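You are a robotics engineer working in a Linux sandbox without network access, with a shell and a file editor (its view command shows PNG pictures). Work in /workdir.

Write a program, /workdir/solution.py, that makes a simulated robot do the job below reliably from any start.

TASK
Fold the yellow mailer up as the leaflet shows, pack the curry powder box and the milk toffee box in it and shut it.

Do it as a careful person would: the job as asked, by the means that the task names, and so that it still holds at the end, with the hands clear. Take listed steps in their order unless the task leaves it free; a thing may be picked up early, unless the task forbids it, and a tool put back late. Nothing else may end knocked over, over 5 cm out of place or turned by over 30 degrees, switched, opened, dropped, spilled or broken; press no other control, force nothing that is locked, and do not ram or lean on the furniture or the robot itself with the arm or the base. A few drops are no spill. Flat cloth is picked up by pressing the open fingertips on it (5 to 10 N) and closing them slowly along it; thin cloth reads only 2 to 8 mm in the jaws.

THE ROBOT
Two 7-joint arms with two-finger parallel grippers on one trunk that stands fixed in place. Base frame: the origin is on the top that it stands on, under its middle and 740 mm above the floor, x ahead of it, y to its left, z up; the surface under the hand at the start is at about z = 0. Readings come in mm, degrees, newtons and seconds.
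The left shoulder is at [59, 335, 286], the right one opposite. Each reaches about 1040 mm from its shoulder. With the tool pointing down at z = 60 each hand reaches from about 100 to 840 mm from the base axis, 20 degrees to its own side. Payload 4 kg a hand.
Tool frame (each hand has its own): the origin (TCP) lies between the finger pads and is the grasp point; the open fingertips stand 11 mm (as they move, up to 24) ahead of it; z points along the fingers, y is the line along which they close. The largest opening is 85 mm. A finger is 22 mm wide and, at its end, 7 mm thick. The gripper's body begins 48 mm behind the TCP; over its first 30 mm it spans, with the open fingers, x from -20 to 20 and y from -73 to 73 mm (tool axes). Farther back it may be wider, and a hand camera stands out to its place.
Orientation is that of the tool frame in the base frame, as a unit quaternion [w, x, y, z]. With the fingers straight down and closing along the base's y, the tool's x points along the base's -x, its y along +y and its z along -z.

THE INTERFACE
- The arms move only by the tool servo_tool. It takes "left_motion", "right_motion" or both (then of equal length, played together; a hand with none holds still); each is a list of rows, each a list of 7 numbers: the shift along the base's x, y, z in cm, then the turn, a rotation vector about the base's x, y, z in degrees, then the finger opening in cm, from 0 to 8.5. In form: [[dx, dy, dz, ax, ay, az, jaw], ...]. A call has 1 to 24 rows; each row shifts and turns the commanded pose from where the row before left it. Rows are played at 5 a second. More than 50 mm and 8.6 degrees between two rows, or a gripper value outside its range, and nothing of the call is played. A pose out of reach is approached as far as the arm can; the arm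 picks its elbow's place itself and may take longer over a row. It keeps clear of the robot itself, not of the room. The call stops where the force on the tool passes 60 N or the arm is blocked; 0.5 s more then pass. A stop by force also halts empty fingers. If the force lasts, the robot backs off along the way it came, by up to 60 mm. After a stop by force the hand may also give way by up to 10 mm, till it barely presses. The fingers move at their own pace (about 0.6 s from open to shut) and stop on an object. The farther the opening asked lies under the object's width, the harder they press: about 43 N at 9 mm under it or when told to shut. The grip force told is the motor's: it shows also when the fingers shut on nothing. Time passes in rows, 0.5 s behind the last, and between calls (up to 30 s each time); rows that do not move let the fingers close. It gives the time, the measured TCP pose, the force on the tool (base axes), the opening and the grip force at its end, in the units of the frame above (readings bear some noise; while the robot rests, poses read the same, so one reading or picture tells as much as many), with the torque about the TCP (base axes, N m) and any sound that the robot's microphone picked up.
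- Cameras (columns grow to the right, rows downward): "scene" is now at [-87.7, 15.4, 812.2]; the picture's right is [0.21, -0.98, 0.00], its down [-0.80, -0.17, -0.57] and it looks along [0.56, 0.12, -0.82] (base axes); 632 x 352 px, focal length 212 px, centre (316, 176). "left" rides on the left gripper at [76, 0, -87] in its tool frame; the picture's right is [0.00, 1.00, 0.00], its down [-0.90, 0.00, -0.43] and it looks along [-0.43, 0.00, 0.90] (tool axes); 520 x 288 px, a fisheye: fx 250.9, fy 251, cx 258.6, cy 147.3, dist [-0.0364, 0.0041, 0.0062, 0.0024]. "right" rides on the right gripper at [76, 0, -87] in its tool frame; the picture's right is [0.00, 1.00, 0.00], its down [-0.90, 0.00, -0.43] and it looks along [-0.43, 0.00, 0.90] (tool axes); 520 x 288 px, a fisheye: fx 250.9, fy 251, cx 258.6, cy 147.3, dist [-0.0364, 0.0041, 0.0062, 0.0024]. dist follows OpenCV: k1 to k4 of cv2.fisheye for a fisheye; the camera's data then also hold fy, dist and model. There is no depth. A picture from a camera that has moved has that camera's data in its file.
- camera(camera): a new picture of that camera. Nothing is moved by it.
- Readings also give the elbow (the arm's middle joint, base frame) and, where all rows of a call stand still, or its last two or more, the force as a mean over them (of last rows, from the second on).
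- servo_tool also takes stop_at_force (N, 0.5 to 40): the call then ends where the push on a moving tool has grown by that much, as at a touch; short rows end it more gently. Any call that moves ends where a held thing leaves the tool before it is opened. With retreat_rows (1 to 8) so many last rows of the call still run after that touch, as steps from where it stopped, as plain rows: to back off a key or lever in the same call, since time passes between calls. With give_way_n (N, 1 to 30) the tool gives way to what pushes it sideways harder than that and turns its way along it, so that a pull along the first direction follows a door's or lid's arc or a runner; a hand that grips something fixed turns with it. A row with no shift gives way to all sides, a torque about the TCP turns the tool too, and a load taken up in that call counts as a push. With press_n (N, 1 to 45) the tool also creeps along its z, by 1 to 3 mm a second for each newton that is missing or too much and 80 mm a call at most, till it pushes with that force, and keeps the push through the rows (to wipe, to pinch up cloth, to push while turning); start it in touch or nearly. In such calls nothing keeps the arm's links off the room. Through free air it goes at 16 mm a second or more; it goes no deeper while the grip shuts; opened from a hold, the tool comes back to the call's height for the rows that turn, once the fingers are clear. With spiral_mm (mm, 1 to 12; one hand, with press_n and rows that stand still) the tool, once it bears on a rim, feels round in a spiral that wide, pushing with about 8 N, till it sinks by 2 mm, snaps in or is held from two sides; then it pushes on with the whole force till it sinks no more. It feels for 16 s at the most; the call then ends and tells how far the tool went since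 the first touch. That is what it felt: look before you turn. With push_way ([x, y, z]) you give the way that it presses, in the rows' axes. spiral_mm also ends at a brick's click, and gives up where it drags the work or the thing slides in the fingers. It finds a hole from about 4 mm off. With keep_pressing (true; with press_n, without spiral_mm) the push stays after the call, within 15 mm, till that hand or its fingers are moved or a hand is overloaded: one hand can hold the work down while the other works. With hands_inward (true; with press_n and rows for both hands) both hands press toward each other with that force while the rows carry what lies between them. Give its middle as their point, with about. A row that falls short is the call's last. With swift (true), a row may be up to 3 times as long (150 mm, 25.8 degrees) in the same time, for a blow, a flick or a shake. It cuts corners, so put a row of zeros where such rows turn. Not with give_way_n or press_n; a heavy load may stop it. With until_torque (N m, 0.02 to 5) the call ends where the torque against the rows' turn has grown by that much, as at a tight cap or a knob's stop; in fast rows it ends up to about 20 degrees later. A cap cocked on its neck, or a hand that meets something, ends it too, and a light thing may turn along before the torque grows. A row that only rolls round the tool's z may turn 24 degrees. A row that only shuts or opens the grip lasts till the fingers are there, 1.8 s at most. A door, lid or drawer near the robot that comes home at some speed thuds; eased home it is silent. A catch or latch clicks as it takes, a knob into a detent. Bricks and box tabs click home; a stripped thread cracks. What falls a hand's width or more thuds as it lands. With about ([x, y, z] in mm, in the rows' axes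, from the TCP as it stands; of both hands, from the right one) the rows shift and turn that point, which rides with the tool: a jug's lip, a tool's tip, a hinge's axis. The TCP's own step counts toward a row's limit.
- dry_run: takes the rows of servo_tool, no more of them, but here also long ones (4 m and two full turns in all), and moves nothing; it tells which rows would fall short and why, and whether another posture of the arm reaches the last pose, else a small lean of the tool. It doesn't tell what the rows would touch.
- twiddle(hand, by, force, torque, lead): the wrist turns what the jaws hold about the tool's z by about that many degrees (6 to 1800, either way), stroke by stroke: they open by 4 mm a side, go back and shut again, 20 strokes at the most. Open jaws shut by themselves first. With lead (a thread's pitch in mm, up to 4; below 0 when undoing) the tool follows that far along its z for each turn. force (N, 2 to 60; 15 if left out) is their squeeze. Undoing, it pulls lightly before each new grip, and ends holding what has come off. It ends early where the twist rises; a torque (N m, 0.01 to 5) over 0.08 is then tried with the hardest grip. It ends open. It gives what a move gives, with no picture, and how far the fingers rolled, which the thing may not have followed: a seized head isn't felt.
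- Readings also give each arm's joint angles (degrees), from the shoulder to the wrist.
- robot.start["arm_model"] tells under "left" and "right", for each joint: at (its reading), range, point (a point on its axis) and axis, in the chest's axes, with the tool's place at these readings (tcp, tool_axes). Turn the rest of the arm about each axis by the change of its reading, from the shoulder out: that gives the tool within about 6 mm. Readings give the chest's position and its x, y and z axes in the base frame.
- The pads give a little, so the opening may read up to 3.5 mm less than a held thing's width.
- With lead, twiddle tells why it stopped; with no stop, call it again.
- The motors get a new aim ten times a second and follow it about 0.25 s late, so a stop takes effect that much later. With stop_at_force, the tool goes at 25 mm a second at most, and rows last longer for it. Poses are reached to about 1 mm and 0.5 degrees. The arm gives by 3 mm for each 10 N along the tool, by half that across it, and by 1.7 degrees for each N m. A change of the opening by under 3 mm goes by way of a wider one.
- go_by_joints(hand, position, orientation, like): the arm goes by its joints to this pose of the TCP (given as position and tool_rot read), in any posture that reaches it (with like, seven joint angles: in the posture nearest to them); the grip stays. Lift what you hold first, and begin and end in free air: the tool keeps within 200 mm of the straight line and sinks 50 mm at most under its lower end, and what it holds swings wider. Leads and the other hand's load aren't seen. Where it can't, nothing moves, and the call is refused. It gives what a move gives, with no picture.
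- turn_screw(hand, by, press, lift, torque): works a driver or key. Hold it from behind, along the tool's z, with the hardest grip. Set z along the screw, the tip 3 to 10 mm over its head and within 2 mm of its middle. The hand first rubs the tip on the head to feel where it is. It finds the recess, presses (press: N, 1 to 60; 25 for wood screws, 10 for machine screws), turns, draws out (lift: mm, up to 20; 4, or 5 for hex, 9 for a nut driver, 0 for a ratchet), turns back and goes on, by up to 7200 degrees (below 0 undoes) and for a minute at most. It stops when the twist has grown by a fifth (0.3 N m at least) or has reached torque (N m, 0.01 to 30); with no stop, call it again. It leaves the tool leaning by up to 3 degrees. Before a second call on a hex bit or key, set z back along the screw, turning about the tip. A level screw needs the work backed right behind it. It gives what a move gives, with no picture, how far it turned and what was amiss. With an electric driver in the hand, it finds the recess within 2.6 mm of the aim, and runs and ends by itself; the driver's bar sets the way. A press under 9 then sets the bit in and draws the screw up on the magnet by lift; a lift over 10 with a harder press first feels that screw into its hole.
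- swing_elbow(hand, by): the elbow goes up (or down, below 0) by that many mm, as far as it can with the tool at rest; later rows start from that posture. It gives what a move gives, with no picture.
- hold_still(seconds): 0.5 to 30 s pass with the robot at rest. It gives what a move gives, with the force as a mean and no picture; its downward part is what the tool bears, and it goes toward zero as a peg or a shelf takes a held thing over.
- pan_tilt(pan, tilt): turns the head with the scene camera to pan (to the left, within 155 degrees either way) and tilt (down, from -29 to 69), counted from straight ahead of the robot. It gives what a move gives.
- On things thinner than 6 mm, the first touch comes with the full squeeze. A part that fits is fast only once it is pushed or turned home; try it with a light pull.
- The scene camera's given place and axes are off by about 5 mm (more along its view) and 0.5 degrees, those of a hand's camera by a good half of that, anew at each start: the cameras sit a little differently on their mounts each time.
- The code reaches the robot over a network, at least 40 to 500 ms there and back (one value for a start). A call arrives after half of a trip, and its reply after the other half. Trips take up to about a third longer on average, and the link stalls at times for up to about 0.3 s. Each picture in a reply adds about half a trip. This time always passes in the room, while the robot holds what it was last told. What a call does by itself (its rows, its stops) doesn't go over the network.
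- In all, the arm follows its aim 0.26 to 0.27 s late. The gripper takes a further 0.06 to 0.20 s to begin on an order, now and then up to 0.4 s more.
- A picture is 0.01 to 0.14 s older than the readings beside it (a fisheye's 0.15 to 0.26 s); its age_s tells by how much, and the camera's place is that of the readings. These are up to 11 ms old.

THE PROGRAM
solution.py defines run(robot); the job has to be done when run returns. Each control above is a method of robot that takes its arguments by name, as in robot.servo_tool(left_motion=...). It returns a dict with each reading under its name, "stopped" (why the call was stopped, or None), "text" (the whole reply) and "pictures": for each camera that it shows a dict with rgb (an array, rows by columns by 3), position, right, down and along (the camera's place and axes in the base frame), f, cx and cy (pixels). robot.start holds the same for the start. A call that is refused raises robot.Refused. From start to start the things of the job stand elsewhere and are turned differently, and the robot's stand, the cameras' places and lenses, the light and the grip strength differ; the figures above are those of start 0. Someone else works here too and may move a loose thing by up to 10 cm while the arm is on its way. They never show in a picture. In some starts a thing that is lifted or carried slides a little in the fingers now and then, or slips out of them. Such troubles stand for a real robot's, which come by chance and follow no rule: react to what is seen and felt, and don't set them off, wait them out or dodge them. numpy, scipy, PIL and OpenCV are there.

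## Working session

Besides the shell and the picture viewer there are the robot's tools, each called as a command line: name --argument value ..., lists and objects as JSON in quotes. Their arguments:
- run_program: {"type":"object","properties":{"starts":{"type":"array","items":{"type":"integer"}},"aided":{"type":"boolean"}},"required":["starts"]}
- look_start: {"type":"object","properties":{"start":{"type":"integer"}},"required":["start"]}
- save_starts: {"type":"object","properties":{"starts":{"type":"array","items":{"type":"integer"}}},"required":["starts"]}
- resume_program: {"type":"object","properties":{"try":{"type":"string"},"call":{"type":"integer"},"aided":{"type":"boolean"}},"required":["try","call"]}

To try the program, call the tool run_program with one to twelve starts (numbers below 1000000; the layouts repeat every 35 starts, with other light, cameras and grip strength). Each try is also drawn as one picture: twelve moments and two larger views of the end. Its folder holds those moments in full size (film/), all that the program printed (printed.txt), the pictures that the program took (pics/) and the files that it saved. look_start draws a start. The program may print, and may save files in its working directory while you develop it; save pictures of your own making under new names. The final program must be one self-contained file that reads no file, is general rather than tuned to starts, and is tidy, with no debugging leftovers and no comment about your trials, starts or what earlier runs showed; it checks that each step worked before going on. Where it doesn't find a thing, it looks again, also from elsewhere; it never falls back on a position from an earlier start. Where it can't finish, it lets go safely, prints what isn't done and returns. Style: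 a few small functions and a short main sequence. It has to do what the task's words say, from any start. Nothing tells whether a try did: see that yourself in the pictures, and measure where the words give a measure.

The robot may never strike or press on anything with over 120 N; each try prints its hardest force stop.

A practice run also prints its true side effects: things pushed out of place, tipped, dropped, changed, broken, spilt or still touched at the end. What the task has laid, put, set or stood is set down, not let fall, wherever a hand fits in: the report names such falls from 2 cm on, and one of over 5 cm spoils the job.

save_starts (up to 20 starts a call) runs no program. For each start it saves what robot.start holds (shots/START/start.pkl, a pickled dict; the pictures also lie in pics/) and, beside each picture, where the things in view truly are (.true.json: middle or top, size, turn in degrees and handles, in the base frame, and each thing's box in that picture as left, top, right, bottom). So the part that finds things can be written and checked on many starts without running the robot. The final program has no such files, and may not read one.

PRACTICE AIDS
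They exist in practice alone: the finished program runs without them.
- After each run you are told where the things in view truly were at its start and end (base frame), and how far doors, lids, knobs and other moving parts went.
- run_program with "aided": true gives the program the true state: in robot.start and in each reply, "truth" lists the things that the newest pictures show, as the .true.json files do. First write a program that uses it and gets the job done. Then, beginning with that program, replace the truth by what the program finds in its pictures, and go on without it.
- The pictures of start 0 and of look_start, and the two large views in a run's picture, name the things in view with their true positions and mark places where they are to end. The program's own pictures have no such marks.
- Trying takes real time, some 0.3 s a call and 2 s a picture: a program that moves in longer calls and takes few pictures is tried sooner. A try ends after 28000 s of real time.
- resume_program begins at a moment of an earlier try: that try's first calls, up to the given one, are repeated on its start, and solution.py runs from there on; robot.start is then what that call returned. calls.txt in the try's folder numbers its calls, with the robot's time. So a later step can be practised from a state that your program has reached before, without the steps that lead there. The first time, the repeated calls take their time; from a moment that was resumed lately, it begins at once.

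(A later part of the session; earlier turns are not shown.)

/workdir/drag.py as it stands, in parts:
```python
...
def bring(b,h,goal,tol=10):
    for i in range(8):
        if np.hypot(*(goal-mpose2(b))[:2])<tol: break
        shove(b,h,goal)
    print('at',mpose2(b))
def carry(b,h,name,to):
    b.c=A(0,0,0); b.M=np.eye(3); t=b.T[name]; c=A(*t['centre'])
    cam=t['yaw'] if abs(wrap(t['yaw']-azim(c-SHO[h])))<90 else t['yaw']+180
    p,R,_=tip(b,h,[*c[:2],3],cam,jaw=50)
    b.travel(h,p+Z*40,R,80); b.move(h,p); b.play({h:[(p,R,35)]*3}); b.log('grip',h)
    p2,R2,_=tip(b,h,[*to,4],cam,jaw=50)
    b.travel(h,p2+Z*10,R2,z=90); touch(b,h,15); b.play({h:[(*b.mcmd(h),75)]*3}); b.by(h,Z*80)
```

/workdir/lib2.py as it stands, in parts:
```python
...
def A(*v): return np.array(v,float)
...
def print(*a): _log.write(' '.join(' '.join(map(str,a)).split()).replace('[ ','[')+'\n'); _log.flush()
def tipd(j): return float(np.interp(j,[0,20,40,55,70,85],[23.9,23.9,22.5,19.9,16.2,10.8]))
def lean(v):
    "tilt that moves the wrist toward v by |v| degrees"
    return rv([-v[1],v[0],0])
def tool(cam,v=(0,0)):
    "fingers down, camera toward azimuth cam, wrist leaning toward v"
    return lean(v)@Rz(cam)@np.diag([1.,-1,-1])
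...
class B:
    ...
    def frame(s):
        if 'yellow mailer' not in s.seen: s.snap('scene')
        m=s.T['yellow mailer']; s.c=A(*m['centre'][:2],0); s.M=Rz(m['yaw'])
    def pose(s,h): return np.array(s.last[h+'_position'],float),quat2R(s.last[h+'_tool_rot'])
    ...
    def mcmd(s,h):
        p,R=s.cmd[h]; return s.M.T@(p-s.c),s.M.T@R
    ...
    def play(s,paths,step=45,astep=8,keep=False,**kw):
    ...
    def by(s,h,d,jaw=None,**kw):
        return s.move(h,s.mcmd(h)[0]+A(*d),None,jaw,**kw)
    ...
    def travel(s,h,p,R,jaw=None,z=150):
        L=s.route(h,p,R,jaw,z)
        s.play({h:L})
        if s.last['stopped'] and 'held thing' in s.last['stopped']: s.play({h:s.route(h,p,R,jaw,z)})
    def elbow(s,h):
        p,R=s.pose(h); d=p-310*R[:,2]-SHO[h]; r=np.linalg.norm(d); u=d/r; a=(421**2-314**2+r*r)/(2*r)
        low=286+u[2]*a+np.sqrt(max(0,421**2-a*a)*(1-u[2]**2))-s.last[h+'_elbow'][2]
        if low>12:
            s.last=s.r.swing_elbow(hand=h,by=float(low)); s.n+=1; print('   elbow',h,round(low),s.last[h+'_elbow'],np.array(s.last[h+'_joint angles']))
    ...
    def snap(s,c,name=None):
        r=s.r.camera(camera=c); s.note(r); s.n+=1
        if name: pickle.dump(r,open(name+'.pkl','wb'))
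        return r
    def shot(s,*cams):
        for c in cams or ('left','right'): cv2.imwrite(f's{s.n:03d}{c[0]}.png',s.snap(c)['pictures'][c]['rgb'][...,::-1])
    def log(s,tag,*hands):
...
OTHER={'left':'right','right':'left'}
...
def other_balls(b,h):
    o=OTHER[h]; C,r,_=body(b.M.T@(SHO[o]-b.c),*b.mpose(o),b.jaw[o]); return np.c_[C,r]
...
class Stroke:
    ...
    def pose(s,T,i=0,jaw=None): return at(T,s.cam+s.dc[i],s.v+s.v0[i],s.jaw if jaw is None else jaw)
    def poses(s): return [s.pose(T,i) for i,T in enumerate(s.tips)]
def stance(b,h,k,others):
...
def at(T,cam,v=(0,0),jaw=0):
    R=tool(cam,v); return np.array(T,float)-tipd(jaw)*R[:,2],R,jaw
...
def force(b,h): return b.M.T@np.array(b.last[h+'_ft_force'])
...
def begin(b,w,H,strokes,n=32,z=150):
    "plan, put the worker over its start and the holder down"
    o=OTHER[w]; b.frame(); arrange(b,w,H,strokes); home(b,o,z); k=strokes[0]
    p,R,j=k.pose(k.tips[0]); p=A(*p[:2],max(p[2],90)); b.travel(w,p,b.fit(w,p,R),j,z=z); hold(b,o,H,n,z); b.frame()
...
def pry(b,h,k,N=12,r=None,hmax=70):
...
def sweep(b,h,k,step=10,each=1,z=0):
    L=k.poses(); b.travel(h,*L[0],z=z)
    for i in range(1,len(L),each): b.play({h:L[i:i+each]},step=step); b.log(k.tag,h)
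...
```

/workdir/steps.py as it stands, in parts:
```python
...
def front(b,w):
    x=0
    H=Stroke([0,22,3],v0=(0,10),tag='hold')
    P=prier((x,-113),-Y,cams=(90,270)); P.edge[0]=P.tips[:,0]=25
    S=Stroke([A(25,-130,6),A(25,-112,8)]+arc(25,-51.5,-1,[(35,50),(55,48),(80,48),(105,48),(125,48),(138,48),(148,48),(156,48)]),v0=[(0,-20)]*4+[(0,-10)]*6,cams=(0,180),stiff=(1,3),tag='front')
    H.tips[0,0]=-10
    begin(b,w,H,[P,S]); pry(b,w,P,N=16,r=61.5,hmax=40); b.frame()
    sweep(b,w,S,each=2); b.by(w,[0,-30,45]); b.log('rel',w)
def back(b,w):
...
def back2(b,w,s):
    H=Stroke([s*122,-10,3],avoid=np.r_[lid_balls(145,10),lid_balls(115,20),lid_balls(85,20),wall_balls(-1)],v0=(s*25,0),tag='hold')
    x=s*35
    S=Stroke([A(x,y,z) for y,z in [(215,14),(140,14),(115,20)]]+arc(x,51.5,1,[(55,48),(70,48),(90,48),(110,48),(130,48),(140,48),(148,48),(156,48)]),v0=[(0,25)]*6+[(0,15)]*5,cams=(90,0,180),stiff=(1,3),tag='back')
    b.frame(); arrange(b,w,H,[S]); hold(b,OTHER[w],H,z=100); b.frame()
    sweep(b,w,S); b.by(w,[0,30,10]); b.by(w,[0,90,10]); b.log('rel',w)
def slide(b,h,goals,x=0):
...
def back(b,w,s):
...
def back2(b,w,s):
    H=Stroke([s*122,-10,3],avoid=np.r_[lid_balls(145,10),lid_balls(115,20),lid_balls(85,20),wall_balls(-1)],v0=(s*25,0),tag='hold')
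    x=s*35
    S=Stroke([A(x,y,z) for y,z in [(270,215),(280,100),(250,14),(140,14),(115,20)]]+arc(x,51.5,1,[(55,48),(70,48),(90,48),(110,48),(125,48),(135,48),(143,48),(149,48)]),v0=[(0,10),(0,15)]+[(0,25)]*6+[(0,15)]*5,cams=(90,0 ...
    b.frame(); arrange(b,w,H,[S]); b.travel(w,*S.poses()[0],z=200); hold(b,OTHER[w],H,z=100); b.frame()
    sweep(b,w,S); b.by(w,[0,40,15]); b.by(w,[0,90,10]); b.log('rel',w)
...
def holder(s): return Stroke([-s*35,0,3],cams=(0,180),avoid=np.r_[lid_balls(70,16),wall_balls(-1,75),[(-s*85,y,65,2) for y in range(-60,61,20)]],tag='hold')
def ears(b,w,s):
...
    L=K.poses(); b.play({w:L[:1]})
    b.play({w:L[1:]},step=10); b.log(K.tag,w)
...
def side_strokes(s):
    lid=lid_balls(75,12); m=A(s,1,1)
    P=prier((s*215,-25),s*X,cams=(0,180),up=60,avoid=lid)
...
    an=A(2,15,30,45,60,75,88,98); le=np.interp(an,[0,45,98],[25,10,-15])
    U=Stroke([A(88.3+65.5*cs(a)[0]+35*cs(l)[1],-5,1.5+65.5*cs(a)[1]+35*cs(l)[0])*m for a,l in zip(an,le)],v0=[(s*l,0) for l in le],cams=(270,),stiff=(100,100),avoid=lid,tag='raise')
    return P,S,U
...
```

```bash
cd /workdir && cat drag.py steps.py run.txt mk.sh last.sh shots.sh off.py
```

```text
def mpose2(b):
    m=b.T['yellow mailer']; return A(*m['centre'][:2],m['yaw'])
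def place(q,P): return np.asarray(P,float)@Rz(q[2])[:2,:2].T+q[:2]
def on_card(P,m=14):
    x,y=abs(P[...,0]),P[...,1]
    return ((x<133-m)&(abs(y)<111-m))|((x<215-m)&(abs(y)<47-m))|((x<73-m)&(y>0)&(y<266-m))|((x<120-m)&(y>130)&(y<186-m))
def shove(b,h,goal):
    b.frame(); e=b.M.T@(A(*goal[:2],0)-b.c); u=unit(e)
    room=min(75/max(abs(u[0]),1e-3),95/max(abs(u[1]),1e-3))*2
    L=min(np.linalg.norm(e)/0.58,room/0.45); a=A(0,10,0)-u*L*0.21; z=a+u*L
    cam=azim(a-b.M.T@(SHO[h]-b.c))+(60 if h=='left' else -60)
    b.travel(h,*tip(b,h,a+Z*14,cam),z=60); touch(b,h)
    b.play({h:[(*b.mcmd(h),None)]*2},press_n=12,push_way=-Z)
    dz=b.mcmd(h)[0][2]-tip(b,h,a,cam)[0][2]
    b.play({h:[tip(b,h,a+t*(z-a)+Z*dz,cam) for t in (.25,.5,.75,1)]},press_n=12,push_way=-Z,step=max(10,L/20)); b.log(f'stroke{L:.0f}',h)
    b.by(h,Z*40)
def bring(b,h,goal,tol=10):
    for i in range(8):
        if np.hypot(*(goal-mpose2(b))[:2])<tol: break
        shove(b,h,goal)
    print('at',mpose2(b))
def carry(b,h,name,to):
    b.c=A(0,0,0); b.M=np.eye(3); t=b.T[name]; c=A(*t['centre'])
    cam=t['yaw'] if abs(wrap(t['yaw']-azim(c-SHO[h])))<90 else t['yaw']+180
    p,R,_=tip(b,h,[*c[:2],3],cam,jaw=50)
    b.travel(h,p+Z*40,R,80); b.move(h,p); b.play({h:[(p,R,35)]*3}); b.log('grip',h)
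    p2,R2,_=tip(b,h,[*to,4],cam,jaw=50)
    b.travel(h,p2+Z*10,R2,z=90); touch(b,h,15); b.play({h:[(*b.mcmd(h),75)]*3}); b.by(h,Z*80)
def ang(b,n): return b.T.get('yellow mailer '+n,{}).get('now',0)
def chain_h(b,links):
    a=0;z=1.5
    for n,l in links: a+=ang(b,n); z+=l*cs(a)[1]
    return z,a
CH={'F':[('front wall',61.5)],'T':[('back wall',61),('lid',99.5),('tuck flap',54)],
    'l':[('left outer wall',61),('left wall top',6.6),('left inner wall',59)],'r':[('right outer wall',61),('right wall top',6.6),('right inner wall',59)]}

def arc(x,y0,sg,pts,off=8):
    "tip places that push a wall hinged at y0 (free edge toward sg) to these (angle, radius)"
    return [A(x,y0+sg*(r*cs(a)[0]+off*cs(a)[1]),1.5+r*cs(a)[1]-off*cs(a)[0]) for a,r in pts]





def front(b,w):
    x=0
    H=Stroke([0,22,3],v0=(0,10),tag='hold')
    P=prier((x,-113),-Y,cams=(90,270)); P.edge[0]=P.tips[:,0]=25
    S=Stroke([A(25,-130,6),A(25,-112,8)]+arc(25,-51.5,-1,[(35,50),(55,48),(80,48),(105,48),(125,48),(138,48),(148,48),(156,48)]),v0=[(0,-20)]*4+[(0,-10)]*6,cams=(0,180),stiff=(1,3),tag='front')
    H.tips[0,0]=-10
    begin(b,w,H,[P,S]); pry(b,w,P,N=16,r=61.5,hmax=40); b.frame()
    sweep(b,w,S,each=2); b.by(w,[0,-30,45]); b.log('rel',w)
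def back(b,w):
    x=0
    H=Stroke([0,8,3],avoid=np.r_[lid_balls(65,25),wall_balls(-1)],v0=(0,-10),tag='hold')
    P=prier((x,266),Y,cams=(90,270),up=85)
    S=Stroke([A(x,y-23,z+10) for y,z in [(280,6),(262,6),(246,28),(222,65),(185,103)]],v0=(0,25),cams=(0,180),jaw=50,stiff=(2,100),tag='scoop')
    U=Stroke([A(x,170,120),A(x,55,185)],v0=[(0,25),(0,10)],cams=(0,180),tag='pull')
    begin(b,w,H,[P,S,U]); pry(b,w,P,hmax=85); b.frame()
    sweep(b,w,S,step=12,each=2); R=b.mcmd(w)[1]
    b.play({w:[(b.mcmd(w)[0]+A(0,11,-5),R,0)]*4}); b.log('pinch',w)
    O=A(x,51.5,1.5); T=b.mpose(w)[0]+24*R[:,2]-O; r=np.hypot(*T[1:]); a=np.degrees(np.arctan2(T[2],T[1]))
    for i in range(30):
        u=A(0,*cs(a)); t=-force(b,w)@u
        r+=np.clip((13-t)/3,-2,4 if t<3 else 2); a+=3 if t<8 else 6
        if a>90: break
        if r>210: raise SystemExit
        b.play({w:[at(O+r*A(0,*cs(a)),S.cam,(S.v[0],min(25,90-a+5)))]},step=8); b.log(f'pull{a:.0f} {r:.0f}',w)
    b.play({w:[(*b.mcmd(w),30)]*2}); b.by(w,[0,20,45]); b.by(w,[0,110,0]); b.log('rel',w)
def back2(b,w,s):
    H=Stroke([s*122,-10,3],avoid=np.r_[lid_balls(145,10),lid_balls(115,20),lid_balls(85,20),wall_balls(-1)],v0=(s*25,0),tag='hold')
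    x=s*35
    S=Stroke([A(x,y,z) for y,z in [(215,14),(140,14),(115,20)]]+arc(x,51.5,1,[(55,48),(70,48),(90,48),(110,48),(130,48),(140,48),(148,48),(156,48)]),v0=[(0,25)]*6+[(0,15)]*5,cams=(90,0,180),stiff=(1,3),tag='back')
    b.frame(); arrange(b,w,H,[S]); hold(b,OTHER[w],H,z=100); b.frame()
    sweep(b,w,S); b.by(w,[0,30,10]); b.by(w,[0,90,10]); b.log('rel',w)
def slide(b,h,goals,x=0):
    "pinch the front wall and slide the blank through these poses"
    b.frame(); home(b,OTHER[h],120); c0,M0=b.c.copy(),b.M.copy(); y0=azim(M0[:,0])
    sh=M0.T@(SHO[h]-c0); p=A(x,-62,34); turn=wrap(goals[-1][2]-y0)
    cam=min((0,180),key=lambda c:abs(wrap(c+turn/2-azim(p-sh))))
    R=tool(cam); b.travel(h,p+Z*60,R,50,z=100); b.move(h,p); b.play({h:[(p,R,0)]*4}); b.log('pinch',h)
    L=[]; q=A(*c0[:2],y0)
    for g in goals:
        d=g-q; d[2]=wrap(d[2]); n=int(max(np.hypot(*d[:2])/20,abs(d[2])/5))+1
        for t in np.arange(1,n+1)/n:
            e=q+t*d; L.append((M0.T@(A(*e[:2],0)+Rz(e[2])@p-c0),Rz(e[2]-y0)@R,0))
        q=q+d
    b.play({h:L}); b.play({h:[(*b.mcmd(h),50)]*3}); b.by(h,Z*70); b.frame(); b.log('slid',h); print(mpose2(b))
def back(b,w,s):
    x=0
    H=Stroke([s*55,8,3],avoid=np.r_[lid_balls(80,15),wall_balls(-1,75)],v0=(0,-5),tag='hold')
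    P=prier((x,266),Y,cams=(90,270),up=85)
    S=Stroke([A(x,y-23,z+10) for y,z in [(280,6),(262,6),(246,28),(222,65),(185,103)]],v0=(0,25),cams=(0,180),jaw=50,stiff=(2,100),tag='scoop')
    U=Stroke([A(x,170,120),A(x,62,172)],v0=[(0,25),(0,10)],cams=(0,180),tag='pull')
    begin(b,w,H,[P,S,U]); pry(b,w,P,hmax=85); b.frame()
    sweep(b,w,S,step=12,each=4); R=b.mcmd(w)[1]
    b.play({w:[(b.mcmd(w)[0]+A(0,11,-5),R,0)]*4}); b.log('pinch',w)
    O=A(x,51.5,1.5); T=b.mpose(w)[0]+24*R[:,2]-O; r=np.hypot(*T[1:]); a=np.degrees(np.arctan2(T[2],T[1]))
    for i in range(30):
        u=A(0,*cs(a)); t=-force(b,w)@u
        r+=np.clip((13-t)/3,-2,4 if t<3 else 2); a+=3 if t<8 else 6
        if a>93: break
        if r>210: raise SystemExit
        b.play({w:[at(O+r*A(0,*cs(a)),S.cam,(S.v[0],min(25,90-a+8)))]},step=8)
    b.log(f'pull{a:.0f} {r:.0f}',w)
    b.play({w:[(*b.mcmd(w),30)]*2}); b.by(w,[0,20,45]); b.log('rel',w)
def back2(b,w,s):
    H=Stroke([s*122,-10,3],avoid=np.r_[lid_balls(145,10),lid_balls(115,20),lid_balls(85,20),wall_balls(-1)],v0=(s*25,0),tag='hold')
    x=s*35
    S=Stroke([A(x,y,z) for y,z in [(270,215),(280,100),(250,14),(140,14),(115,20)]]+arc(x,51.5,1,[(55,48),(70,48),(90,48),(110,48),(125,48),(135,48),(143,48),(149,48)]),v0=[(0,10),(0,15)]+[(0,25)]*6+[(0,15)]*5,cams=(90,0,180),stiff=(1,3),tag='back')
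    b.frame(); arrange(b,w,H,[S]); b.travel(w,*S.poses()[0],z=200); hold(b,OTHER[w],H,z=100); b.frame()
    sweep(b,w,S); b.by(w,[0,40,15]); b.by(w,[0,90,10]); b.log('rel',w)
def ear_strokes(s):
    lid=np.r_[lid_balls(70,16)]; m=A(s,1,1); c=0 if s>0 else 180
    F=Stroke(A((116,-112,27),(116,-65,27),(112,-42,27),(92,-28,27),(70,-32,27),(60,-42,27),(58,-45,27))*m,v0=[(0,0)]*4+[(0,10)]*3,cams=(270,),stiff=(1,2),avoid=lid,tag='earF')
    K=Stroke(A((130,115,25),(126,90,25),(122,68,25),(112,42,25),(92,28,25),(70,32,25),(57,48,25))*m,v0=A((25,0),(25,-5),(22,-15),(15,-20),(5,-20),(0,-20),(0,-20))*m[:2],
             cams=(270,),dc=A(55,55,45,20,0,0,0)*s,stiff=(1.5,2),avoid=lid,tag='earB')
    return F,K
def holder(s): return Stroke([-s*35,0,3],cams=(0,180),avoid=np.r_[lid_balls(70,16),wall_balls(-1,75),[(-s*85,y,65,2) for y in range(-60,61,20)]],tag='hold')
def ears(b,w,s):
    F,K=ear_strokes(s); begin(b,w,holder(s),[F,K],n=24,z=110)
    sweep(b,w,F,each=6); b.by(w,[0,25,0]); b.by(w,[0,0,60]); b.log('rel',w); b.frame()
    b.travel(w,*K.pose(A(s*175,-20,90)),z=100); b.travel(w,*K.pose(A(s*175,115,60)),z=0)
    L=K.poses(); b.play({w:L[:1]})
    b.play({w:L[1:]},step=10); b.log(K.tag,w)
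    b.by(w,[0,-15,0]); b.by(w,[s*10,0,50]); b.log('rel',w); b.by(w,[s*70,0,10])
def side_strokes(s):
    lid=lid_balls(75,12); m=A(s,1,1)
    P=prier((s*215,-25),s*X,cams=(0,180),up=60,avoid=lid)
    S=Stroke(A((208,-5,16),(184,-5,16),(167,-5,35))*m,v0=(s*25,0),cams=(270,),jaw=50,stiff=(100,2),avoid=lid,tag='scoop')
    an=A(2,15,30,45,60,75,88,98); le=np.interp(an,[0,45,98],[25,10,-15])
    U=Stroke([A(88.3+65.5*cs(a)[0]+35*cs(l)[1],-5,1.5+65.5*cs(a)[1]+35*cs(l)[0])*m for a,l in zip(an,le)],v0=[(s*l,0) for l in le],cams=(270,),stiff=(100,100),avoid=lid,tag='raise')
    return P,S,U
def gather(b,h,s,cam,v):
    "press on both ears of side s and draw the walls upright"
    b.frame(); b.by(h,Z*5); b.by(h,Z*100)
    for end in (36,48):
        p,R,j=at([s*91,3,80],cam,v,48); b.travel(h,p-Z*5,R,85,z=0); b.by(h,Z*-30,stop_at_force=4,step=5); b.log('land',h)
        p=b.mcmd(h)[0]-Z*1.5
        b.play({h:[(p+A(0,-3*t,3*t**.5),R,85+t*(end-85)) for t in (.2,.4,.6,.8,1) for i in(0,1)]}); b.log('draw',h)
        if end<40: b.by(h,Z*25); b.frame(); b.log('up',h)
    b.play({h:[(*b.mcmd(h),None)]*5},press_n=16,push_way=-Z,keep_pressing=True); b.log('held',h)
def side(b,w,s,new=True,first=True):
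    P,S,U=side_strokes(s); o=OTHER[w]
    if new: begin(b,w,holder(s),[P,S,U],z=110,n=24)
    else:
        b.frame()
        for k in (P,S,U): stance(b,w,k,other_balls(b,w)); print(k.txt)
        p,R,j=P.pose(P.tips[0]); b.travel(w,A(*p[:2],90),R,0,z=100)
    pry(b,w,P,N=6,r=120,hmax=76); b.frame(); S.v=U.v; sweep(b,w,S)
    b.play({w:[(*b.mcmd(w),0)]*4}); b.log('pinch',w)
    if b.last[w+'_opening']<2: raise SystemExit
    L=U.poses()
    for i in range(0,8,2): b.play({w:L[i:i+2]},step=10); b.log('raise',w)
    b.play({w:L[5:4:-1]}); b.play({w:[(*b.mcmd(w),30)]*3}); b.by(w,Z*40); b.log('off',w)
    def die(x,z,j,a=0):
        "inner finger's tip at x,z"
        R=tool(270,[s*a,-3]); return at(A(s*x,-3,z)+(j/2+3.5)*R[:,1]*np.sign(R[0,1]*s),270,[s*a,-3],j)
    b.play({w:[die(150,145,62,15),die(175,120,62,15),die(175,85,62,15)]})
    if first:
        cam,v=split(b.mcmd(o)[1]); gather(b,o,-s,round(cam/180)*180,(v[0],0))
    b.frame()
    for q in [(110,85,62,15),(85,78,62,15),(73,64,62,15),(72,52,62,15),(62,54,48,14),(53,55,36,12),(54,44,36,6),(54,26,36,0)]:
        b.play({w:[die(*q)]},step=6); b.log('over',w)
        if np.linalg.norm(force(b,w))>22: b.shot(); raise SystemExit
    b.shot(w)
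    for J in ((28,20),(13,),(9,),(0,0,0)):
        b.play({w:[die(min(81.8-j/2,89-j),26,j) for j in J]}); b.log('shut',w)
    b.shot(w)
    for i in range(2): b.play({w:[die(66.8,26,30)]*2})
    b.log('open',w); b.by(w,Z*70); b.log('SIDE',w); b.shot(w)
def run(robot):
    b=B(robot); b.jaw={'left':0,'right':0}; b.snap('scene'); b.frame(); b.log('START')
    b.by('left',[0,30,200]); b.by('right',[0,0,60]); b.travel('left',*at([-100,-30,250],200))
    ears(b,'right',1); b.by('left',Z*5); b.by('left',Z*90); slide(b,'left',[A(365,365,-108)],-20); ears(b,'left',-1); b.log('EARS'); side(b,'left',-1,False); b.by('right',Z*5); b.by('right',Z*40); b.snap('scene'); b.log('END')
cd /workdir; cat lib2.py drag.py steps.py > solution.py; cat >> solution.py
d=$(ls -d /workdir/runs/*/ | sort | tail -${1:-1}); for x in $d; do echo "== $x"; cat $x/log.txt 2>/dev/null; tail -8 $x/printed.txt; done; date
cd /workdir; d=$(ls -d runs/*/ | sort | tail -1); python mont.py v/a.png ${1:-3} ${2:-0.8} $(ls $d/s[0-9]*.png | sed -n "${3:-1,99}p")
import sys,builtins
exec(open('lib2.py').read().replace("_log=open('log.txt','w')","_log=sys.stdout")); exec(open('drag.py').read()); exec(open('steps.py').read())
class Fake:
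    def __init__(s,x,y,yaw,room=True):
        s.c=A(x,y,0); s.M=Rz(yaw); s.room=np.array([(x,46+sg*97*(1-z/265)-sg*10,z-10,10) for x in range(330,740,40) for z in range(65,266,40) for sg in(-1,1)],float)[:None if room else 0]
```

View /workdir/v/a.png

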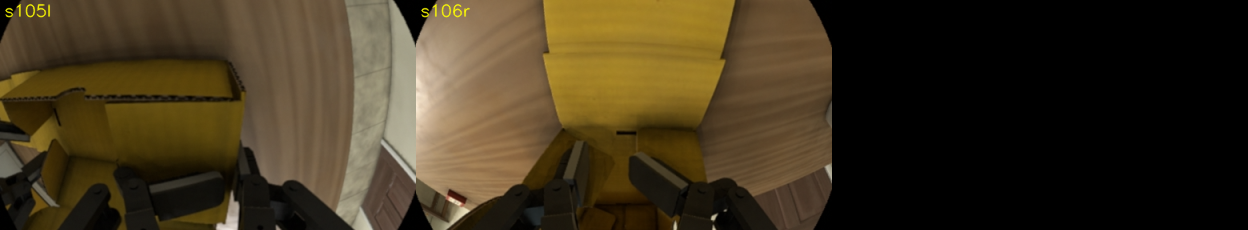

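```bash
cd /workdir && ./last.sh | cut -c1-150 | grep -v "^st " | head -120; ls runs/046_start12 runs/046_start12/film
```

```text
== /workdir/runs/046_start12/
1 START | rfe=-6 Lid=17 B=69 F=74
10 hold L[-34 0 4] f[3 -4 24] | lfe=-6
12 earF R[56 -43 26] f[1 0 0] | rfe=163 F=60
14 rel R[58 -18 86] f[-1 0 1] | rfe=84
18 earB R[57 47 26] f[0 0 1] | rbe=161 B=52
20 rel R[67 33 76] f[0 0 0] | rbe=83
27 pinch L[-20 -60 11] f[0 0 3] j2.8 | F=89 | m[-0.5 -8.5 2. ] yaw-107
30 slid L[-17 -53 82] f[2 0 0] j49.7 | F=75 B=54
[357. 369. -108.]
37 hold R[32 -1 6] f[9 -1 25] | | m[-2.2 0.3 2. ] yaw-108
39 earF L[-59 -44 27] f[0 1 1] | lfe=164 F=54 | m[6. 4.1 2. ] yaw-109
41 rel L[-59 -20 89] f[0 0 0] | F=58 lfe=88 | m[5.7 5. 2. ] yaw-109
45 earB L[-55 49 26] f[-1 -1 1] | lbe=164 B=51 Lid=13
47 rel L[-67 33 73] f[0 0 0] | lbe=86
48 EARS |
53 touch L[-234 -25 0] f[0 1 1] |
58 edge L[-226 -25 3] f[-5 0 0] | rbe=82
73 pry L[-182 -25 79] f[1 1 0] | li=-2 lt=13
74 rel L[-206 -27 85] f[0 1 0] |
77 scoop L[-184 -5 16] f[-1 -1 -1] j51.0 | li=2 lt=17
78 scoop L[-167 -5 35] f[-1 0 -1] j51.0 | li=6 lt=26 lo=7
79 pinch L[-163 -5 32] f[3 0 0] j2.7 | li=20 lt=36
80 raise L[-158 -5 50] f[7 0 -5] j2.7 | li=16 lt=28 lo=25 | m[-2.8 -1. 2. ] yaw-109
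81 raise L[-137 -6 80] f[4 1 -6] j2.7 | li=10 lt=19 lo=48 ro=3 lbe=84 | m[-3.8 -1.3 5. ] yaw-109 tilt2
82 raise L[-102 -6 100] f[1 -1 -7] j3.3 | li=4 lt=11 lo=75 ro=4 | m[-3.8 -1.3 8. ] yaw-109 tilt4
83 raise L[-72 -6 101] f[-3 -2 -6] j3.1 | li=-1 lt=5 lo=97 lfe=102 lbe=100 | m[-3.8 -1.3 9. ] yaw-109 tilt5
86 off L[-101 -4 139] f[0 1 0] j29.9 | ro=1 li=7 lt=16 lfe=87 lbe=84 lo=46 | m[-1.9 -0.7 2. ] yaw-109
91 land R[94 2 63] f[0 0 0] j85.4 | F=60 | m[2.2 -0.3 2. ] yaw-109
92 draw R[90 0 56] f[1 -1 3] j35.1 | rbe=90 rfe=88 rw=-2 B=77 F=76 | m[2.2 -0.3 2. ] yaw-109
93 up R[88 -1 78] f[0 -1 0] j36.0 | rfe=84 rbe=82 B=69
95 land R[94 4 61] f[0 0 2] j85.3 | F=75
96 draw R[91 1 56] f[1 1 4] j47.5 | rbe=96 B=76 F=82
97 held R[88 1 51] f[-1 2 8] j49.3 | rfe=89 rbe=103 rw=-4 F=89 B=80 Lid=7
98 over L[-143 -3 76] f[0 1 0] j61.9 | rfe=87 lt=19 lo=74 lfe=89 rw=-1 B=68 | m[-1.5 -4.8 1. ] yaw-111
99 over L[-119 -3 69] f[-1 0 0] j61.4 | lt=23 lo=90 lbe=90 | m[-1.5 -4.8 1. ] yaw-111
100 over L[-106 -2 60] f[1 -2 9] j63.9 | lt=55 li=15 | m[-1.5 -4.8 1. ] yaw-111
101 over L[-105 -2 45] f[-1 2 4] j65.3 | lt=86 lo=71 li=12 lbe=82 | m[-1.5 -4.8 1. ] yaw-111
102 over L[-89 -3 49] f[0 -1 4] j51.7 | lt=81 lo=81 lbe=85 F=93 | m[-1.5 -4.8 1. ] yaw-111
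103 over L[-76 -3 53] f[-4 0 2] j39.6 | lt=75 lo=89 lbe=96 | m[-0.6 -4.4 1. ] yaw-111
104 over L[-77 -2 46] f[-2 -1 11] j40.5 | li=16 | m[-0.6 -4.4 1. ] yaw-111
105 over L[-77 -1 36] f[-3 1 26] j42.2 | li=18 lbe=93 | m[-0.6 -4.4 1. ] yaw-111
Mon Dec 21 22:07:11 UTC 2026
runs/046_start12:
calls.txt
film
film.png
log.txt
pics
printed.txt
s105l.png
s106r.png
solution.py

runs/046_start12/film:
00_195s.png
01_197s.png
02_222s.png
03_235s.png
04_247s.png
05_265s.png
06_296s.png
07_312s.png
08_329s.png
09_347s.png
10_402s.png
11_412s.png
```

```bash
cd /workdir && python -c "
import cv2,numpy as np
a=cv2.imread('runs/046_start12/s105l.png'); a=cv2.resize(a,None,fx=2.4,fy=2.4,interpolation=cv2.INTER_CUBIC); a=(255*(a/255.)**0.6).astype('uint8'); cv2.imwrite('v/b.png',a)
"; python -c "
import cv2; print(cv2.imread('/workdir/runs/046_start12/film/11_412s.png').shape)"
```

```text
(400, 640, 3)
```

View /workdir/v/b.png

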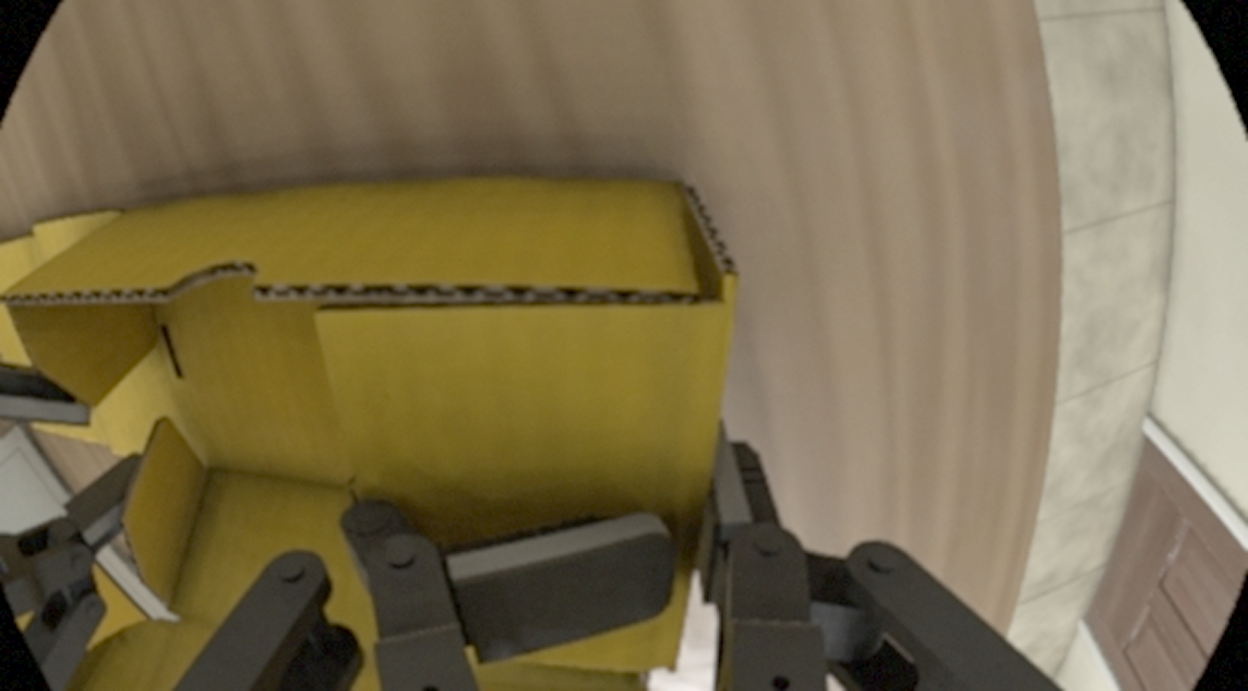

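View /workdir/runs/046_start12/film.png

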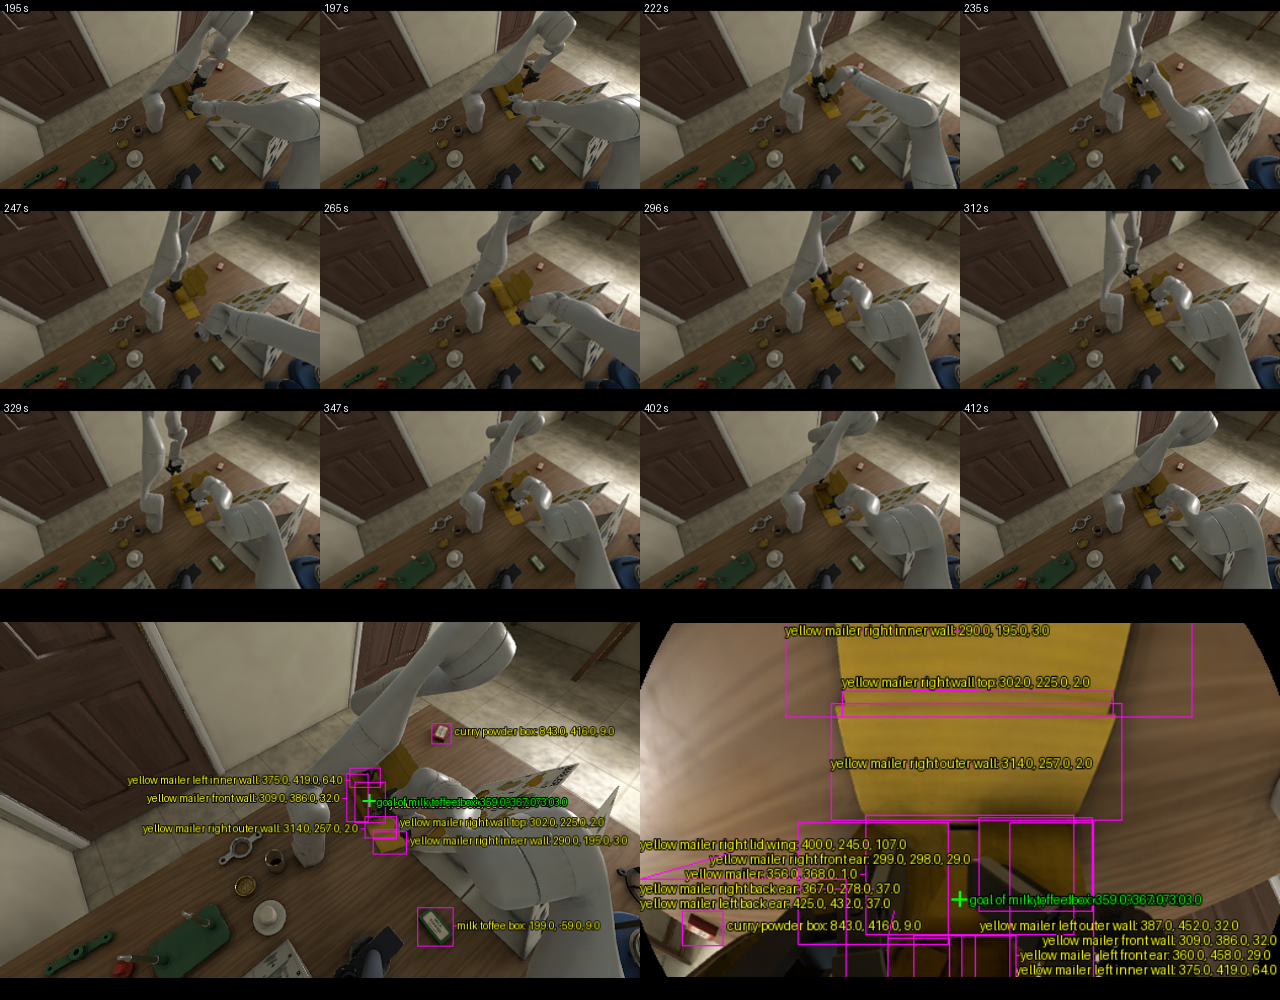

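```bash
cd /workdir && sed -n '/^def run/,$p' runs/034_start12/solution.py; cat runs/034_start12/log.txt | cut -c1-130 | grep -v "^st " | head -70; tail -3 runs/034_start12/calls.txt | cut -c1-200
```

```text
def run(robot):
    b=B(robot); carry(b,'right','milk toffee box',(200,-60)); bring(b,'left',A(370,425,0)); b.snap('scene'); b.frame(); b.log('STATION'); b.elbow('left'); b.elbow('right')
    front(b,'left'); b.log('FRONT')
    slide(b,'left',[A(385,445,-174),A(385,445,-140),A(380,400,-110)]); b.elbow('left'); b.elbow('right')
    back(b,'left',1); b.log('PULLED'); back2(b,'left',1); b.log('BACK')
  3    7.7 grip       R[212.5 219.3  21.9] f[ 0.8 -0.4  1.1] j48.3 g36 |  | m[466. 427.   2.] yaw-174
 11   26.9 stroke166  L[126.3  -0.7  26.6] f[-4.8  1.6 10.9] j0.1 g26 |  | m[ 88.4 -10.3   2. ] yaw-172
at [ 376.  428. -172.]
 13   27.8 STATION    |  | m[0. 0. 2.] yaw-172
   st hold r cam 90 lean [ 0. 15.] bad 0 other=33
   st pry l cam 90 lean [0. 0.] bad 0 
   st front l cam 180 lean [15. -5.] bad 0 other=25
 21   49.7 hold       R[-11.8  30.8  28.6] f[ 6.8 11.9 32.2] j0.1 g26 |  | m[-2.4 -2.7  2. ] yaw-172
 24   53.5 touch      L[  28.6 -130.8   24. ] f[-0.9 -0.6  1.9] j0.1 g29 |  | m[0. 0. 2.] yaw-172
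 28   57.7 edge       L[  29.2 -123.3   24.5] f[ -0.1 -15.3  -0.6] j0.1 g26 |  | m[-0.1 -1.   2. ] yaw-172
 35   64.2 pry        L[  28.4 -105.8   64.2] f[ 0.7 -9.1  3.5] j0.1 g26 | F=46 | m[-1.   0.1  2. ] yaw-172
 36   65.1 rel        L[  29.8 -125.2   68.4] f[0.1 0.4 0.5] j0.1 g29 | F=19 | m[-1.   0.1  2. ] yaw-172
 38   71.9 front      L[  31.8 -117.1   47.6] f[  2.3 -11.4   6.4] j0.1 g29 | F=40 | m[-0.1 -1.   2. ] yaw-172
 39   73.6 front      L[ 31.4 -77.2  69. ] f[ 0.3 -2.  -1.3] j0.1 g29 | F=82 | m[-0.1 -1.   2. ] yaw-172
 40   75.3 front      L[ 31.3 -38.9  67.9] f[ 0.6 -3.4 -0.6] j0.1 g29 | F=121 | m[-0.1 -1.   2. ] yaw-172
 41   76.8 front      L[ 31.8 -25.9  58.9] f[-0.5 -5.5  5.2] j0.1 g29 | F=138 rfe=-6 lfe=-6 | m[-0.1 -1.   2. ] yaw-172
 42   77.7 front      L[ 32.  -23.   55.5] f[ 1.4 -9.2  9.1] j0.1 g29 | F=143 rfe=-17 lfe=-17 | m[-0.1 -1.   2. ] yaw-172
 43   78.9 rel        L[ 32.2 -46.6  96.2] f[-0.3 -0.8  0.3] j0.1 g29 | F=76 rfe=-5 lfe=-5 | m[-0.1 -1.   2. ] yaw-172
 43   78.9 FRONT      | F=76 rfe=-5 lfe=-5 | m[-0.1 -1.   2. ] yaw-172
 47   86.5 pinch      L[  0.6 -56.7  34.3] f[0.5 0.5 1.5] j2.6 g31 | F=90 lfe=-5 rfe=-5 | m[ 1.3 -5.2  2. ] yaw-172
 50   93.0 slid       L[ -0.4 -51.9 104.3] f[-0.1 -0.3  0.2] j50.0 g0 | F=74 lfe=-5 rfe=-5 | m[0. 0. 2.] yaw-110
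[ 374.  401. -110.]
   elbow right 15 [158.8, -74.0, 604.3] [ 70.2  40.3  20.8 100.7 -58.4  35.4 -90.6]
   st hold r cam 45 lean [30.  0.] bad 0 other=33 card=31
   st pry l cam 90 lean [0. 0.] bad 0 
   st scoop l cam 0 lean [0. 0.] bad 0 other=38
   st pull l cam 0 lean [0. 0.] bad 0 
 57  111.6 hold       R[60.4  6.3 26.3] f[12.3 -2.1 31.4] j0.1 g28 | rfe=-5 F=74 lfe=-5 | m[-5.4  0.2  2. ] yaw-110
 60  116.3 touch      L[  1.9 284.3  24. ] f[ 0.2 -0.2  3.5] j0.0 g26 | rfe=-5 F=74 lfe=-5 | m[0. 0. 2.] yaw-110
 64  120.2 edge       L[ -0.3 276.9  24. ] f[-1.5 10.1  0. ] j0.0 g26 | rfe=-5 F=74 lfe=-5 | m[-0.9 -0.3  2. ] yaw-110
 79  133.9 pry        L[  0.9 248.2 110.5] f[-1.  10.5  4.6] j0.0 g26 | Tk=11 rfe=-5 F=74 Lid=31 lfe=-5 | m[-2.5 -2.   2. ] yaw-11
 80  135.6 rel        L[  1.7 268.4 115.1] f[0.7 0.1 0. ] j0.0 g26 | rfe=-5 F=74 Tk=1 Lid=8 lfe=-5 | m[-2.5 -2.   2. ] yaw-110
 82  142.8 scoop      L[ -0.2 172.3 130.6] f[ 0.8  1.4 -0.7] j50.9 g1 | Tk=6 rfe=-5 Lid=35 F=74 B=15 lfe=-5 | m[0. 0. 2.] yaw-110
 83  144.3 pinch      L[ -1.  183.  125.7] f[ 0.6 -1.3 -0.5] j3.0 g31 | Tk=11 rfe=-5 Lid=38 F=74 B=15 lfe=-5 | m[0. 0. 2.] yaw-110
 94  157.6 pull97 169 L[ -0.7  52.3 194.1] f[  0.5   2.6 -13. ] j3.4 g30 | Tk=-11 ro=2 rfe=-5 Lid=10 B=85 F=74 | m[-3.5  0.9  3. ]
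 96  160.8 rel        L[ -0.1  69.8 239.5] f[-0.8  0.   0.2] j29.9 g0 | ro=1 rfe=-5 F=74 B=36 Lid=15 Tk=1 lfe=-5 | m[-3.5  0.9  2.
 96  160.8 PULLED     | ro=1 rfe=-5 F=74 B=36 Lid=15 Tk=1 lfe=-5 | m[-3.5  0.9  2. ] yaw-109
   st hold r cam 180 lean [5. 0.] bad 0 other=30 card=32
   st back l cam 180 lean [0. 0.] bad 0 other=30
102  179.0 hold       R[131.9 -10.2  28.2] f[14.2 -0.6 31.9] j0.1 g26 | rt=1 rfe=-5 F=74 Tk=1 B=35 Lid=15 lfe=-5 | m[-1.6  1.6  2.
104  183.5 back       L[ 36.8 284.9 125. ] f[-0.1 -1.   0.3] j0.0 g29 | rt=1 rfe=-5 Tk=1 F=74 B=35 Lid=15 lfe=-5 | m[0. 0. 2.] yaw
105  186.2 back       L[ 36.6 258.1  36.9] f[-0.   0.1 -0.1] j0.0 g29 | rt=1 rfe=-5 Tk=1 Lid=15 F=74 B=35 | m[-0.9 -0.3  2. ] yaw-
106  189.4 back       L[ 36.2 147.9  37.6] f[-0.   0.4 -0.2] j0.0 g28 | rt=1 rfe=-5 Lid=18 B=51 Tk=1 F=74 | m[-0.9 -0.3  2. ] yaw-
107  190.7 back       L[ 36.4 122.9  43.1] f[ 0.7  0.4 -0.6] j0.0 g29 | rt=1 rfe=-5 B=61 Lid=20 F=74 Tk=1 | m[-0.9 -0.3  2. ] yaw-
108  192.2 back       L[36.5 93.1 59.3] f[ 0.1  0.3 -0.3] j0.0 g29 | rt=1 B=73 rfe=-5 Lid=22 Tk=1 F=74 | m[-0.9 -0.3  2. ] yaw-109
109  193.3 back       L[35.3 83.2 66.5] f[ 0.6  0.7 -1.4] j0.0 g29 | rt=1 B=76 rfe=-5 Lid=22 Tk=1 F=74 | m[-0.9 -0.3  2. ] yaw-109
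110  194.4 back       L[35.1 67.8 72.6] f[-0.5  3.  -0.6] j0.0 g29 | ro=3 rt=1 B=90 rfe=-5 Lid=17 Tk=1 F=74 | m[-2.2 -2.9  6. ] ya
111  195.7 back       L[35.  46.5 74.7] f[ 0.2  3.4 -0.4] j0.0 g29 | ro=2 rt=1 rfe=-5 B=108 Lid=17 F=74 Tk=1 | m[-2.2 -2.9  4. ] y
112  196.8 back       L[35.1 35.3 70.7] f[-1.6  3.4 -0.6] j0.0 g29 | rt=1 rfe=-5 B=119 Lid=16 F=74 Tk=1 | m[-3.1 -3.2  2. ] yaw-10
113  197.7 back       L[35.1 28.  66.5] f[-1.3  2.3 -0.2] j0.0 g29 | rt=1 B=127 rfe=-5 Lid=16 F=74 Tk=1 | m[-3.1 -3.2  2. ] yaw-10
114  198.6 back       L[35.6 22.8 62.8] f[-0.1  2.6  0.1] j0.0 g29 | rt=1 B=134 rfe=-5 Lid=16 F=74 Tk=1 | m[-3.1 -3.2  2. ] yaw-10
115  199.5 back       L[35.7 20.1 60.6] f[0.5 3.5 5.7] j0.0 g29 | rt=1 rbe=-3 B=137 rfe=-5 Lid=16 F=74 Tk=1 lbe=-2 | m[-3.1 -3.2  
117  202.1 rel        L[ 34.6 148.8  83.7] f[ 0.1 -0.4 -1.5] j0.0 g29 | rt=1 rfe=-5 rbe=-1 Lid=16 B=69 Tk=1 F=74 lbe=-1 | m[-3.1 -
117  202.1 BACK       | rt=1 rfe=-5 rbe=-1 Lid=16 B=69 Tk=1 F=74 lbe=-1 | m[-3.1 -3.2  2. ] yaw-108
115 199.5 s servo_tool
116 200.6 s servo_tool
117 202.1 s servo_tool
```

```bash
cd /workdir && cat >> steps.py <<'E'
def raise_side(b,w,s,new=True):
    P,S,U=side_strokes(s); o=OTHER[w]
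    if new: begin(b,w,holder(s),[P,S,U],z=110,n=24)
    else:
        b.frame()
        for k in (P,S,U): stance(b,w,k,other_balls(b,w)); print(k.txt)
        p,R,j=P.pose(P.tips[0]); b.travel(w,A(*p[:2],90),R,0,z=100)
    pry(b,w,P,N=6,r=120,hmax=76); b.frame(); S.v=U.v; sweep(b,w,S,each=2)
    b.play({w:[(*b.mcmd(w),0)]*4}); b.log('pinch',w)
    if b.last[w+'_opening']<2: raise SystemExit
    L=U.poses()
    for i in range(0,8,4): b.play({w:L[i:i+4]},step=10); b.log('raise',w)
    b.play({w:L[5:4:-1]}); b.play({w:[(*b.mcmd(w),30)]*3}); b.by(w,Z*40); b.log('RAISED',w)
def die(s,x,z,j,a=0):
    "inner finger's tip at x,z"
    R=tool(270,[s*a,-3]); return at(A(s*x,-3,z)+(j/2+3.5)*R[:,1]*np.sign(R[0,1]*s),270,[s*a,-3],j)
def roll(b,w,s):
    b.play({w:[die(s,150,145,62,15),die(s,175,120,62,15),die(s,175,85,62,15)]}); b.frame()
    for q in [(110,85,62,15),(85,78,62,15),(73,64,62,15),(72,52,62,15),(62,54,48,14),(53,55,36,12),(54,44,36,6),(54,26,36,0)]:
        b.play({w:[die(s,*q)]},step=6); b.log('over',w)
        if np.linalg.norm(force(b,w))>18: b.shot(); raise SystemExit
    b.shot(w)
    for J in ((28,20),(13,),(9,),(0,0,0)):
        b.play({w:[die(s,min(81.8-j/2,89-j),26,j) for j in J]}); b.log('shut',w)
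    b.shot(w)
    for i in range(2): b.play({w:[die(s,66.8,26,30)]*2})
    b.log('open',w); b.by(w,Z*70); b.log('SIDE',w); b.shot(w)
E
sed -i 's/88.3+65.5\*cs(a)\[0\]+35\*cs(l)\[1\],-5,1.5+65.5\*cs(a)\[1\]/88.3+64*cs(a)[0]+35*cs(l)[1],-5,1.5+63.5*cs(a)[1]/' steps.py
cat > run.txt <<'E'
def run(robot):
    b=B(robot); carry(b,'right','milk toffee box',(200,-60)); bring(b,'left',A(370,425,0)); b.snap('scene'); b.frame(); b.log('STATION'); b.elbow('left'); b.elbow('right')
    front(b,'left'); b.log('FRONT')
    slide(b,'left',[A(385,445,-174),A(385,445,-140),A(380,400,-110)]); b.elbow('left'); b.elbow('right')
    back(b,'left',1); b.log('PULLED'); back2(b,'left',1); b.log('BACK')
    b.by('left',[0,30,200]); b.by('right',[0,0,5]); b.by('right',[0,0,60]); b.travel('left',*at([-100,-30,250],200))
    ears(b,'right',1); b.by('left',Z*5); b.by('left',Z*90); slide(b,'left',[A(365,365,-108)],-20); ears(b,'left',-1); b.log('EARS'); raise_side(b,'left',-1,False); roll(b,'left',-1)
E
./mk.sh < run.txt
```

```text
(no output)
```

run_program --starts '[12]' --aided true

```text
start 12: the program ran to its end; ended at 160 s after 97 calls; force stops 1, the hardest at 60 N; side effects: parcel is still touched; parcel flap is still touched; picture: runs/047_start12/film.png
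truly, at the start (base frame, mm): yellow mailer middle [466.0, 427.0, 2.0], turned -174.0 degrees; curry powder box middle [843.0, 416.0, 9.0], turned 21.0 degrees; yellow mailer inside top [466.0, 423.0, 3.0], turned -174.0 degrees; milk toffee box middle [213.0, 219.0, 9.0], turned -95.0 degrees; leaflet middle [530.0, 46.0, 133.0], turned 180.0 degrees; yellow mailer front wall middle [457.0, 509.0, 2.0], turned to 0.0 degrees (shut 90.0, open 0.0); yellow mailer right front ear middle [350.0, 496.0, 2.0], turned to -0.0 degrees (shut 90.0, open 0.0); yellow mailer right outer wall middle [348.0, 414.0, 2.0], turned to -0.0 degrees (shut 90.0, open 0.0); yellow mailer right wall top middle [314.0, 411.0, 2.0], turned to -0.0 degrees (shut 90.0, open 0.0); yellow mailer back wall middle [475.0, 346.0, 2.0], turned to -0.0 degrees (shut 90.0, open 0.0); yellow mailer right back ear middle [368.0, 336.0, 2.0], turned to 0.0 degrees (shut 90.0, open 0.0); yellow mailer right inner wall middle [281.0, 407.0, 2.0], turned to -0.0 degrees (shut 90.0, open 0.0); yellow mailer left front ear middle [564.0, 519.0, 2.0], turned to -0.0 degrees (shut 90.0, open 0.0); yellow mailer left outer wall middle [584.0, 440.0, 2.0], turned to -0.0 degrees (shut 90.0, open 0.0); yellow mailer left back ear middle [581.0, 359.0, 2.0], turned to 0.0 degrees (shut 90.0, open 0.0); yellow mailer left wall top middle [618.0, 444.0, 2.0], turned to -0.0 degrees (shut 90.0, open 0.0)
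truly, at the end (base frame, mm): yellow mailer middle [370.0, 412.0, 2.0], turned -109.0 degrees; curry powder box middle [843.0, 416.0, 9.0], turned 21.0 degrees; yellow mailer inside top [374.0, 411.0, 3.0], turned -109.0 degrees; milk toffee box middle [201.0, -59.0, 9.0], turned -95.0 degrees; yellow mailer tuck flap middle [428.0, 393.0, 186.0], turned to 0.4 degrees (shut 90.0, open 0.0); yellow mailer right outer wall middle [332.0, 299.0, 2.0], turned to 0.6 degrees (shut 90.0, open 0.0); yellow mailer right back ear middle [393.0, 291.0, 29.0], turned to 0.1 degrees (shut 90.0, open 0.0); yellow mailer right front ear middle [277.0, 330.0, 29.0], turned to -5.6 degrees (shut 90.0, open 0.0); yellow mailer lid middle [433.0, 391.0, 110.0], turned to 21.5 degrees (shut 90.0, open 0.0); yellow mailer back wall middle [428.0, 393.0, 31.0], turned to 72.5 degrees (shut 90.0, open 0.0); yellow mailer right wall top middle [321.0, 267.0, 2.0], turned to -0.0 degrees (shut 90.0, open 0.0); yellow mailer front wall middle [313.0, 431.0, 31.0], turned to 73.8 degrees (shut 90.0, open 0.0); yellow mailer right lid wing middle [401.0, 297.0, 110.0], turned to 0.1 degrees (shut 90.0, open 0.0); yellow mailer right inner wall middle [311.0, 236.0, 3.0], turned to -0.0 degrees (shut 90.0, open 0.0); yellow mailer left lid wing middle [464.0, 485.0, 110.0], turned to 0.3 degrees (shut 90.0, open 0.0); yellow mailer left back ear middle [461.0, 495.0, 29.0], turned to 0.3 degrees (shut 90.0, open 0.0)
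truly, parts that move: yellow mailer front wall turns from 90 (shut) to 0 (open) degrees: 0 at the start, 0 to 144 on the way, 73.8 at the end; yellow mailer right front ear turns from 90 (shut) to 0 (open) degrees: -0 at the start, -18.4 to -0 on the way, -5.6 at the end; yellow mailer right outer wall turns from 90 (shut) to 0 (open) degrees: -0 at the start, -0 to 2 on the way, 0.6 at the end; yellow mailer right wall top turns from 90 (shut) to 0 (open) degrees: -0 at the start, -0 to -0 on the way, -0 at the end; yellow mailer back wall turns from 90 (shut) to 0 (open) degrees: -0 at the start, -0 to 85.5 on the way, 72.5 at the end; yellow mailer right back ear turns from 90 (shut) to 0 (open) degrees: 0 at the start, 0 to 0.1 on the way, 0.1 at the end; yellow mailer right inner wall turns from 90 (shut) to 0 (open) degrees: -0 at the start, -0 to -0 on the way, -0 at the end; yellow mailer left front ear turns from 90 (shut) to 0 (open) degrees: -0 at the start, -18.4 to -0 on the way, -5.6 at the end
```

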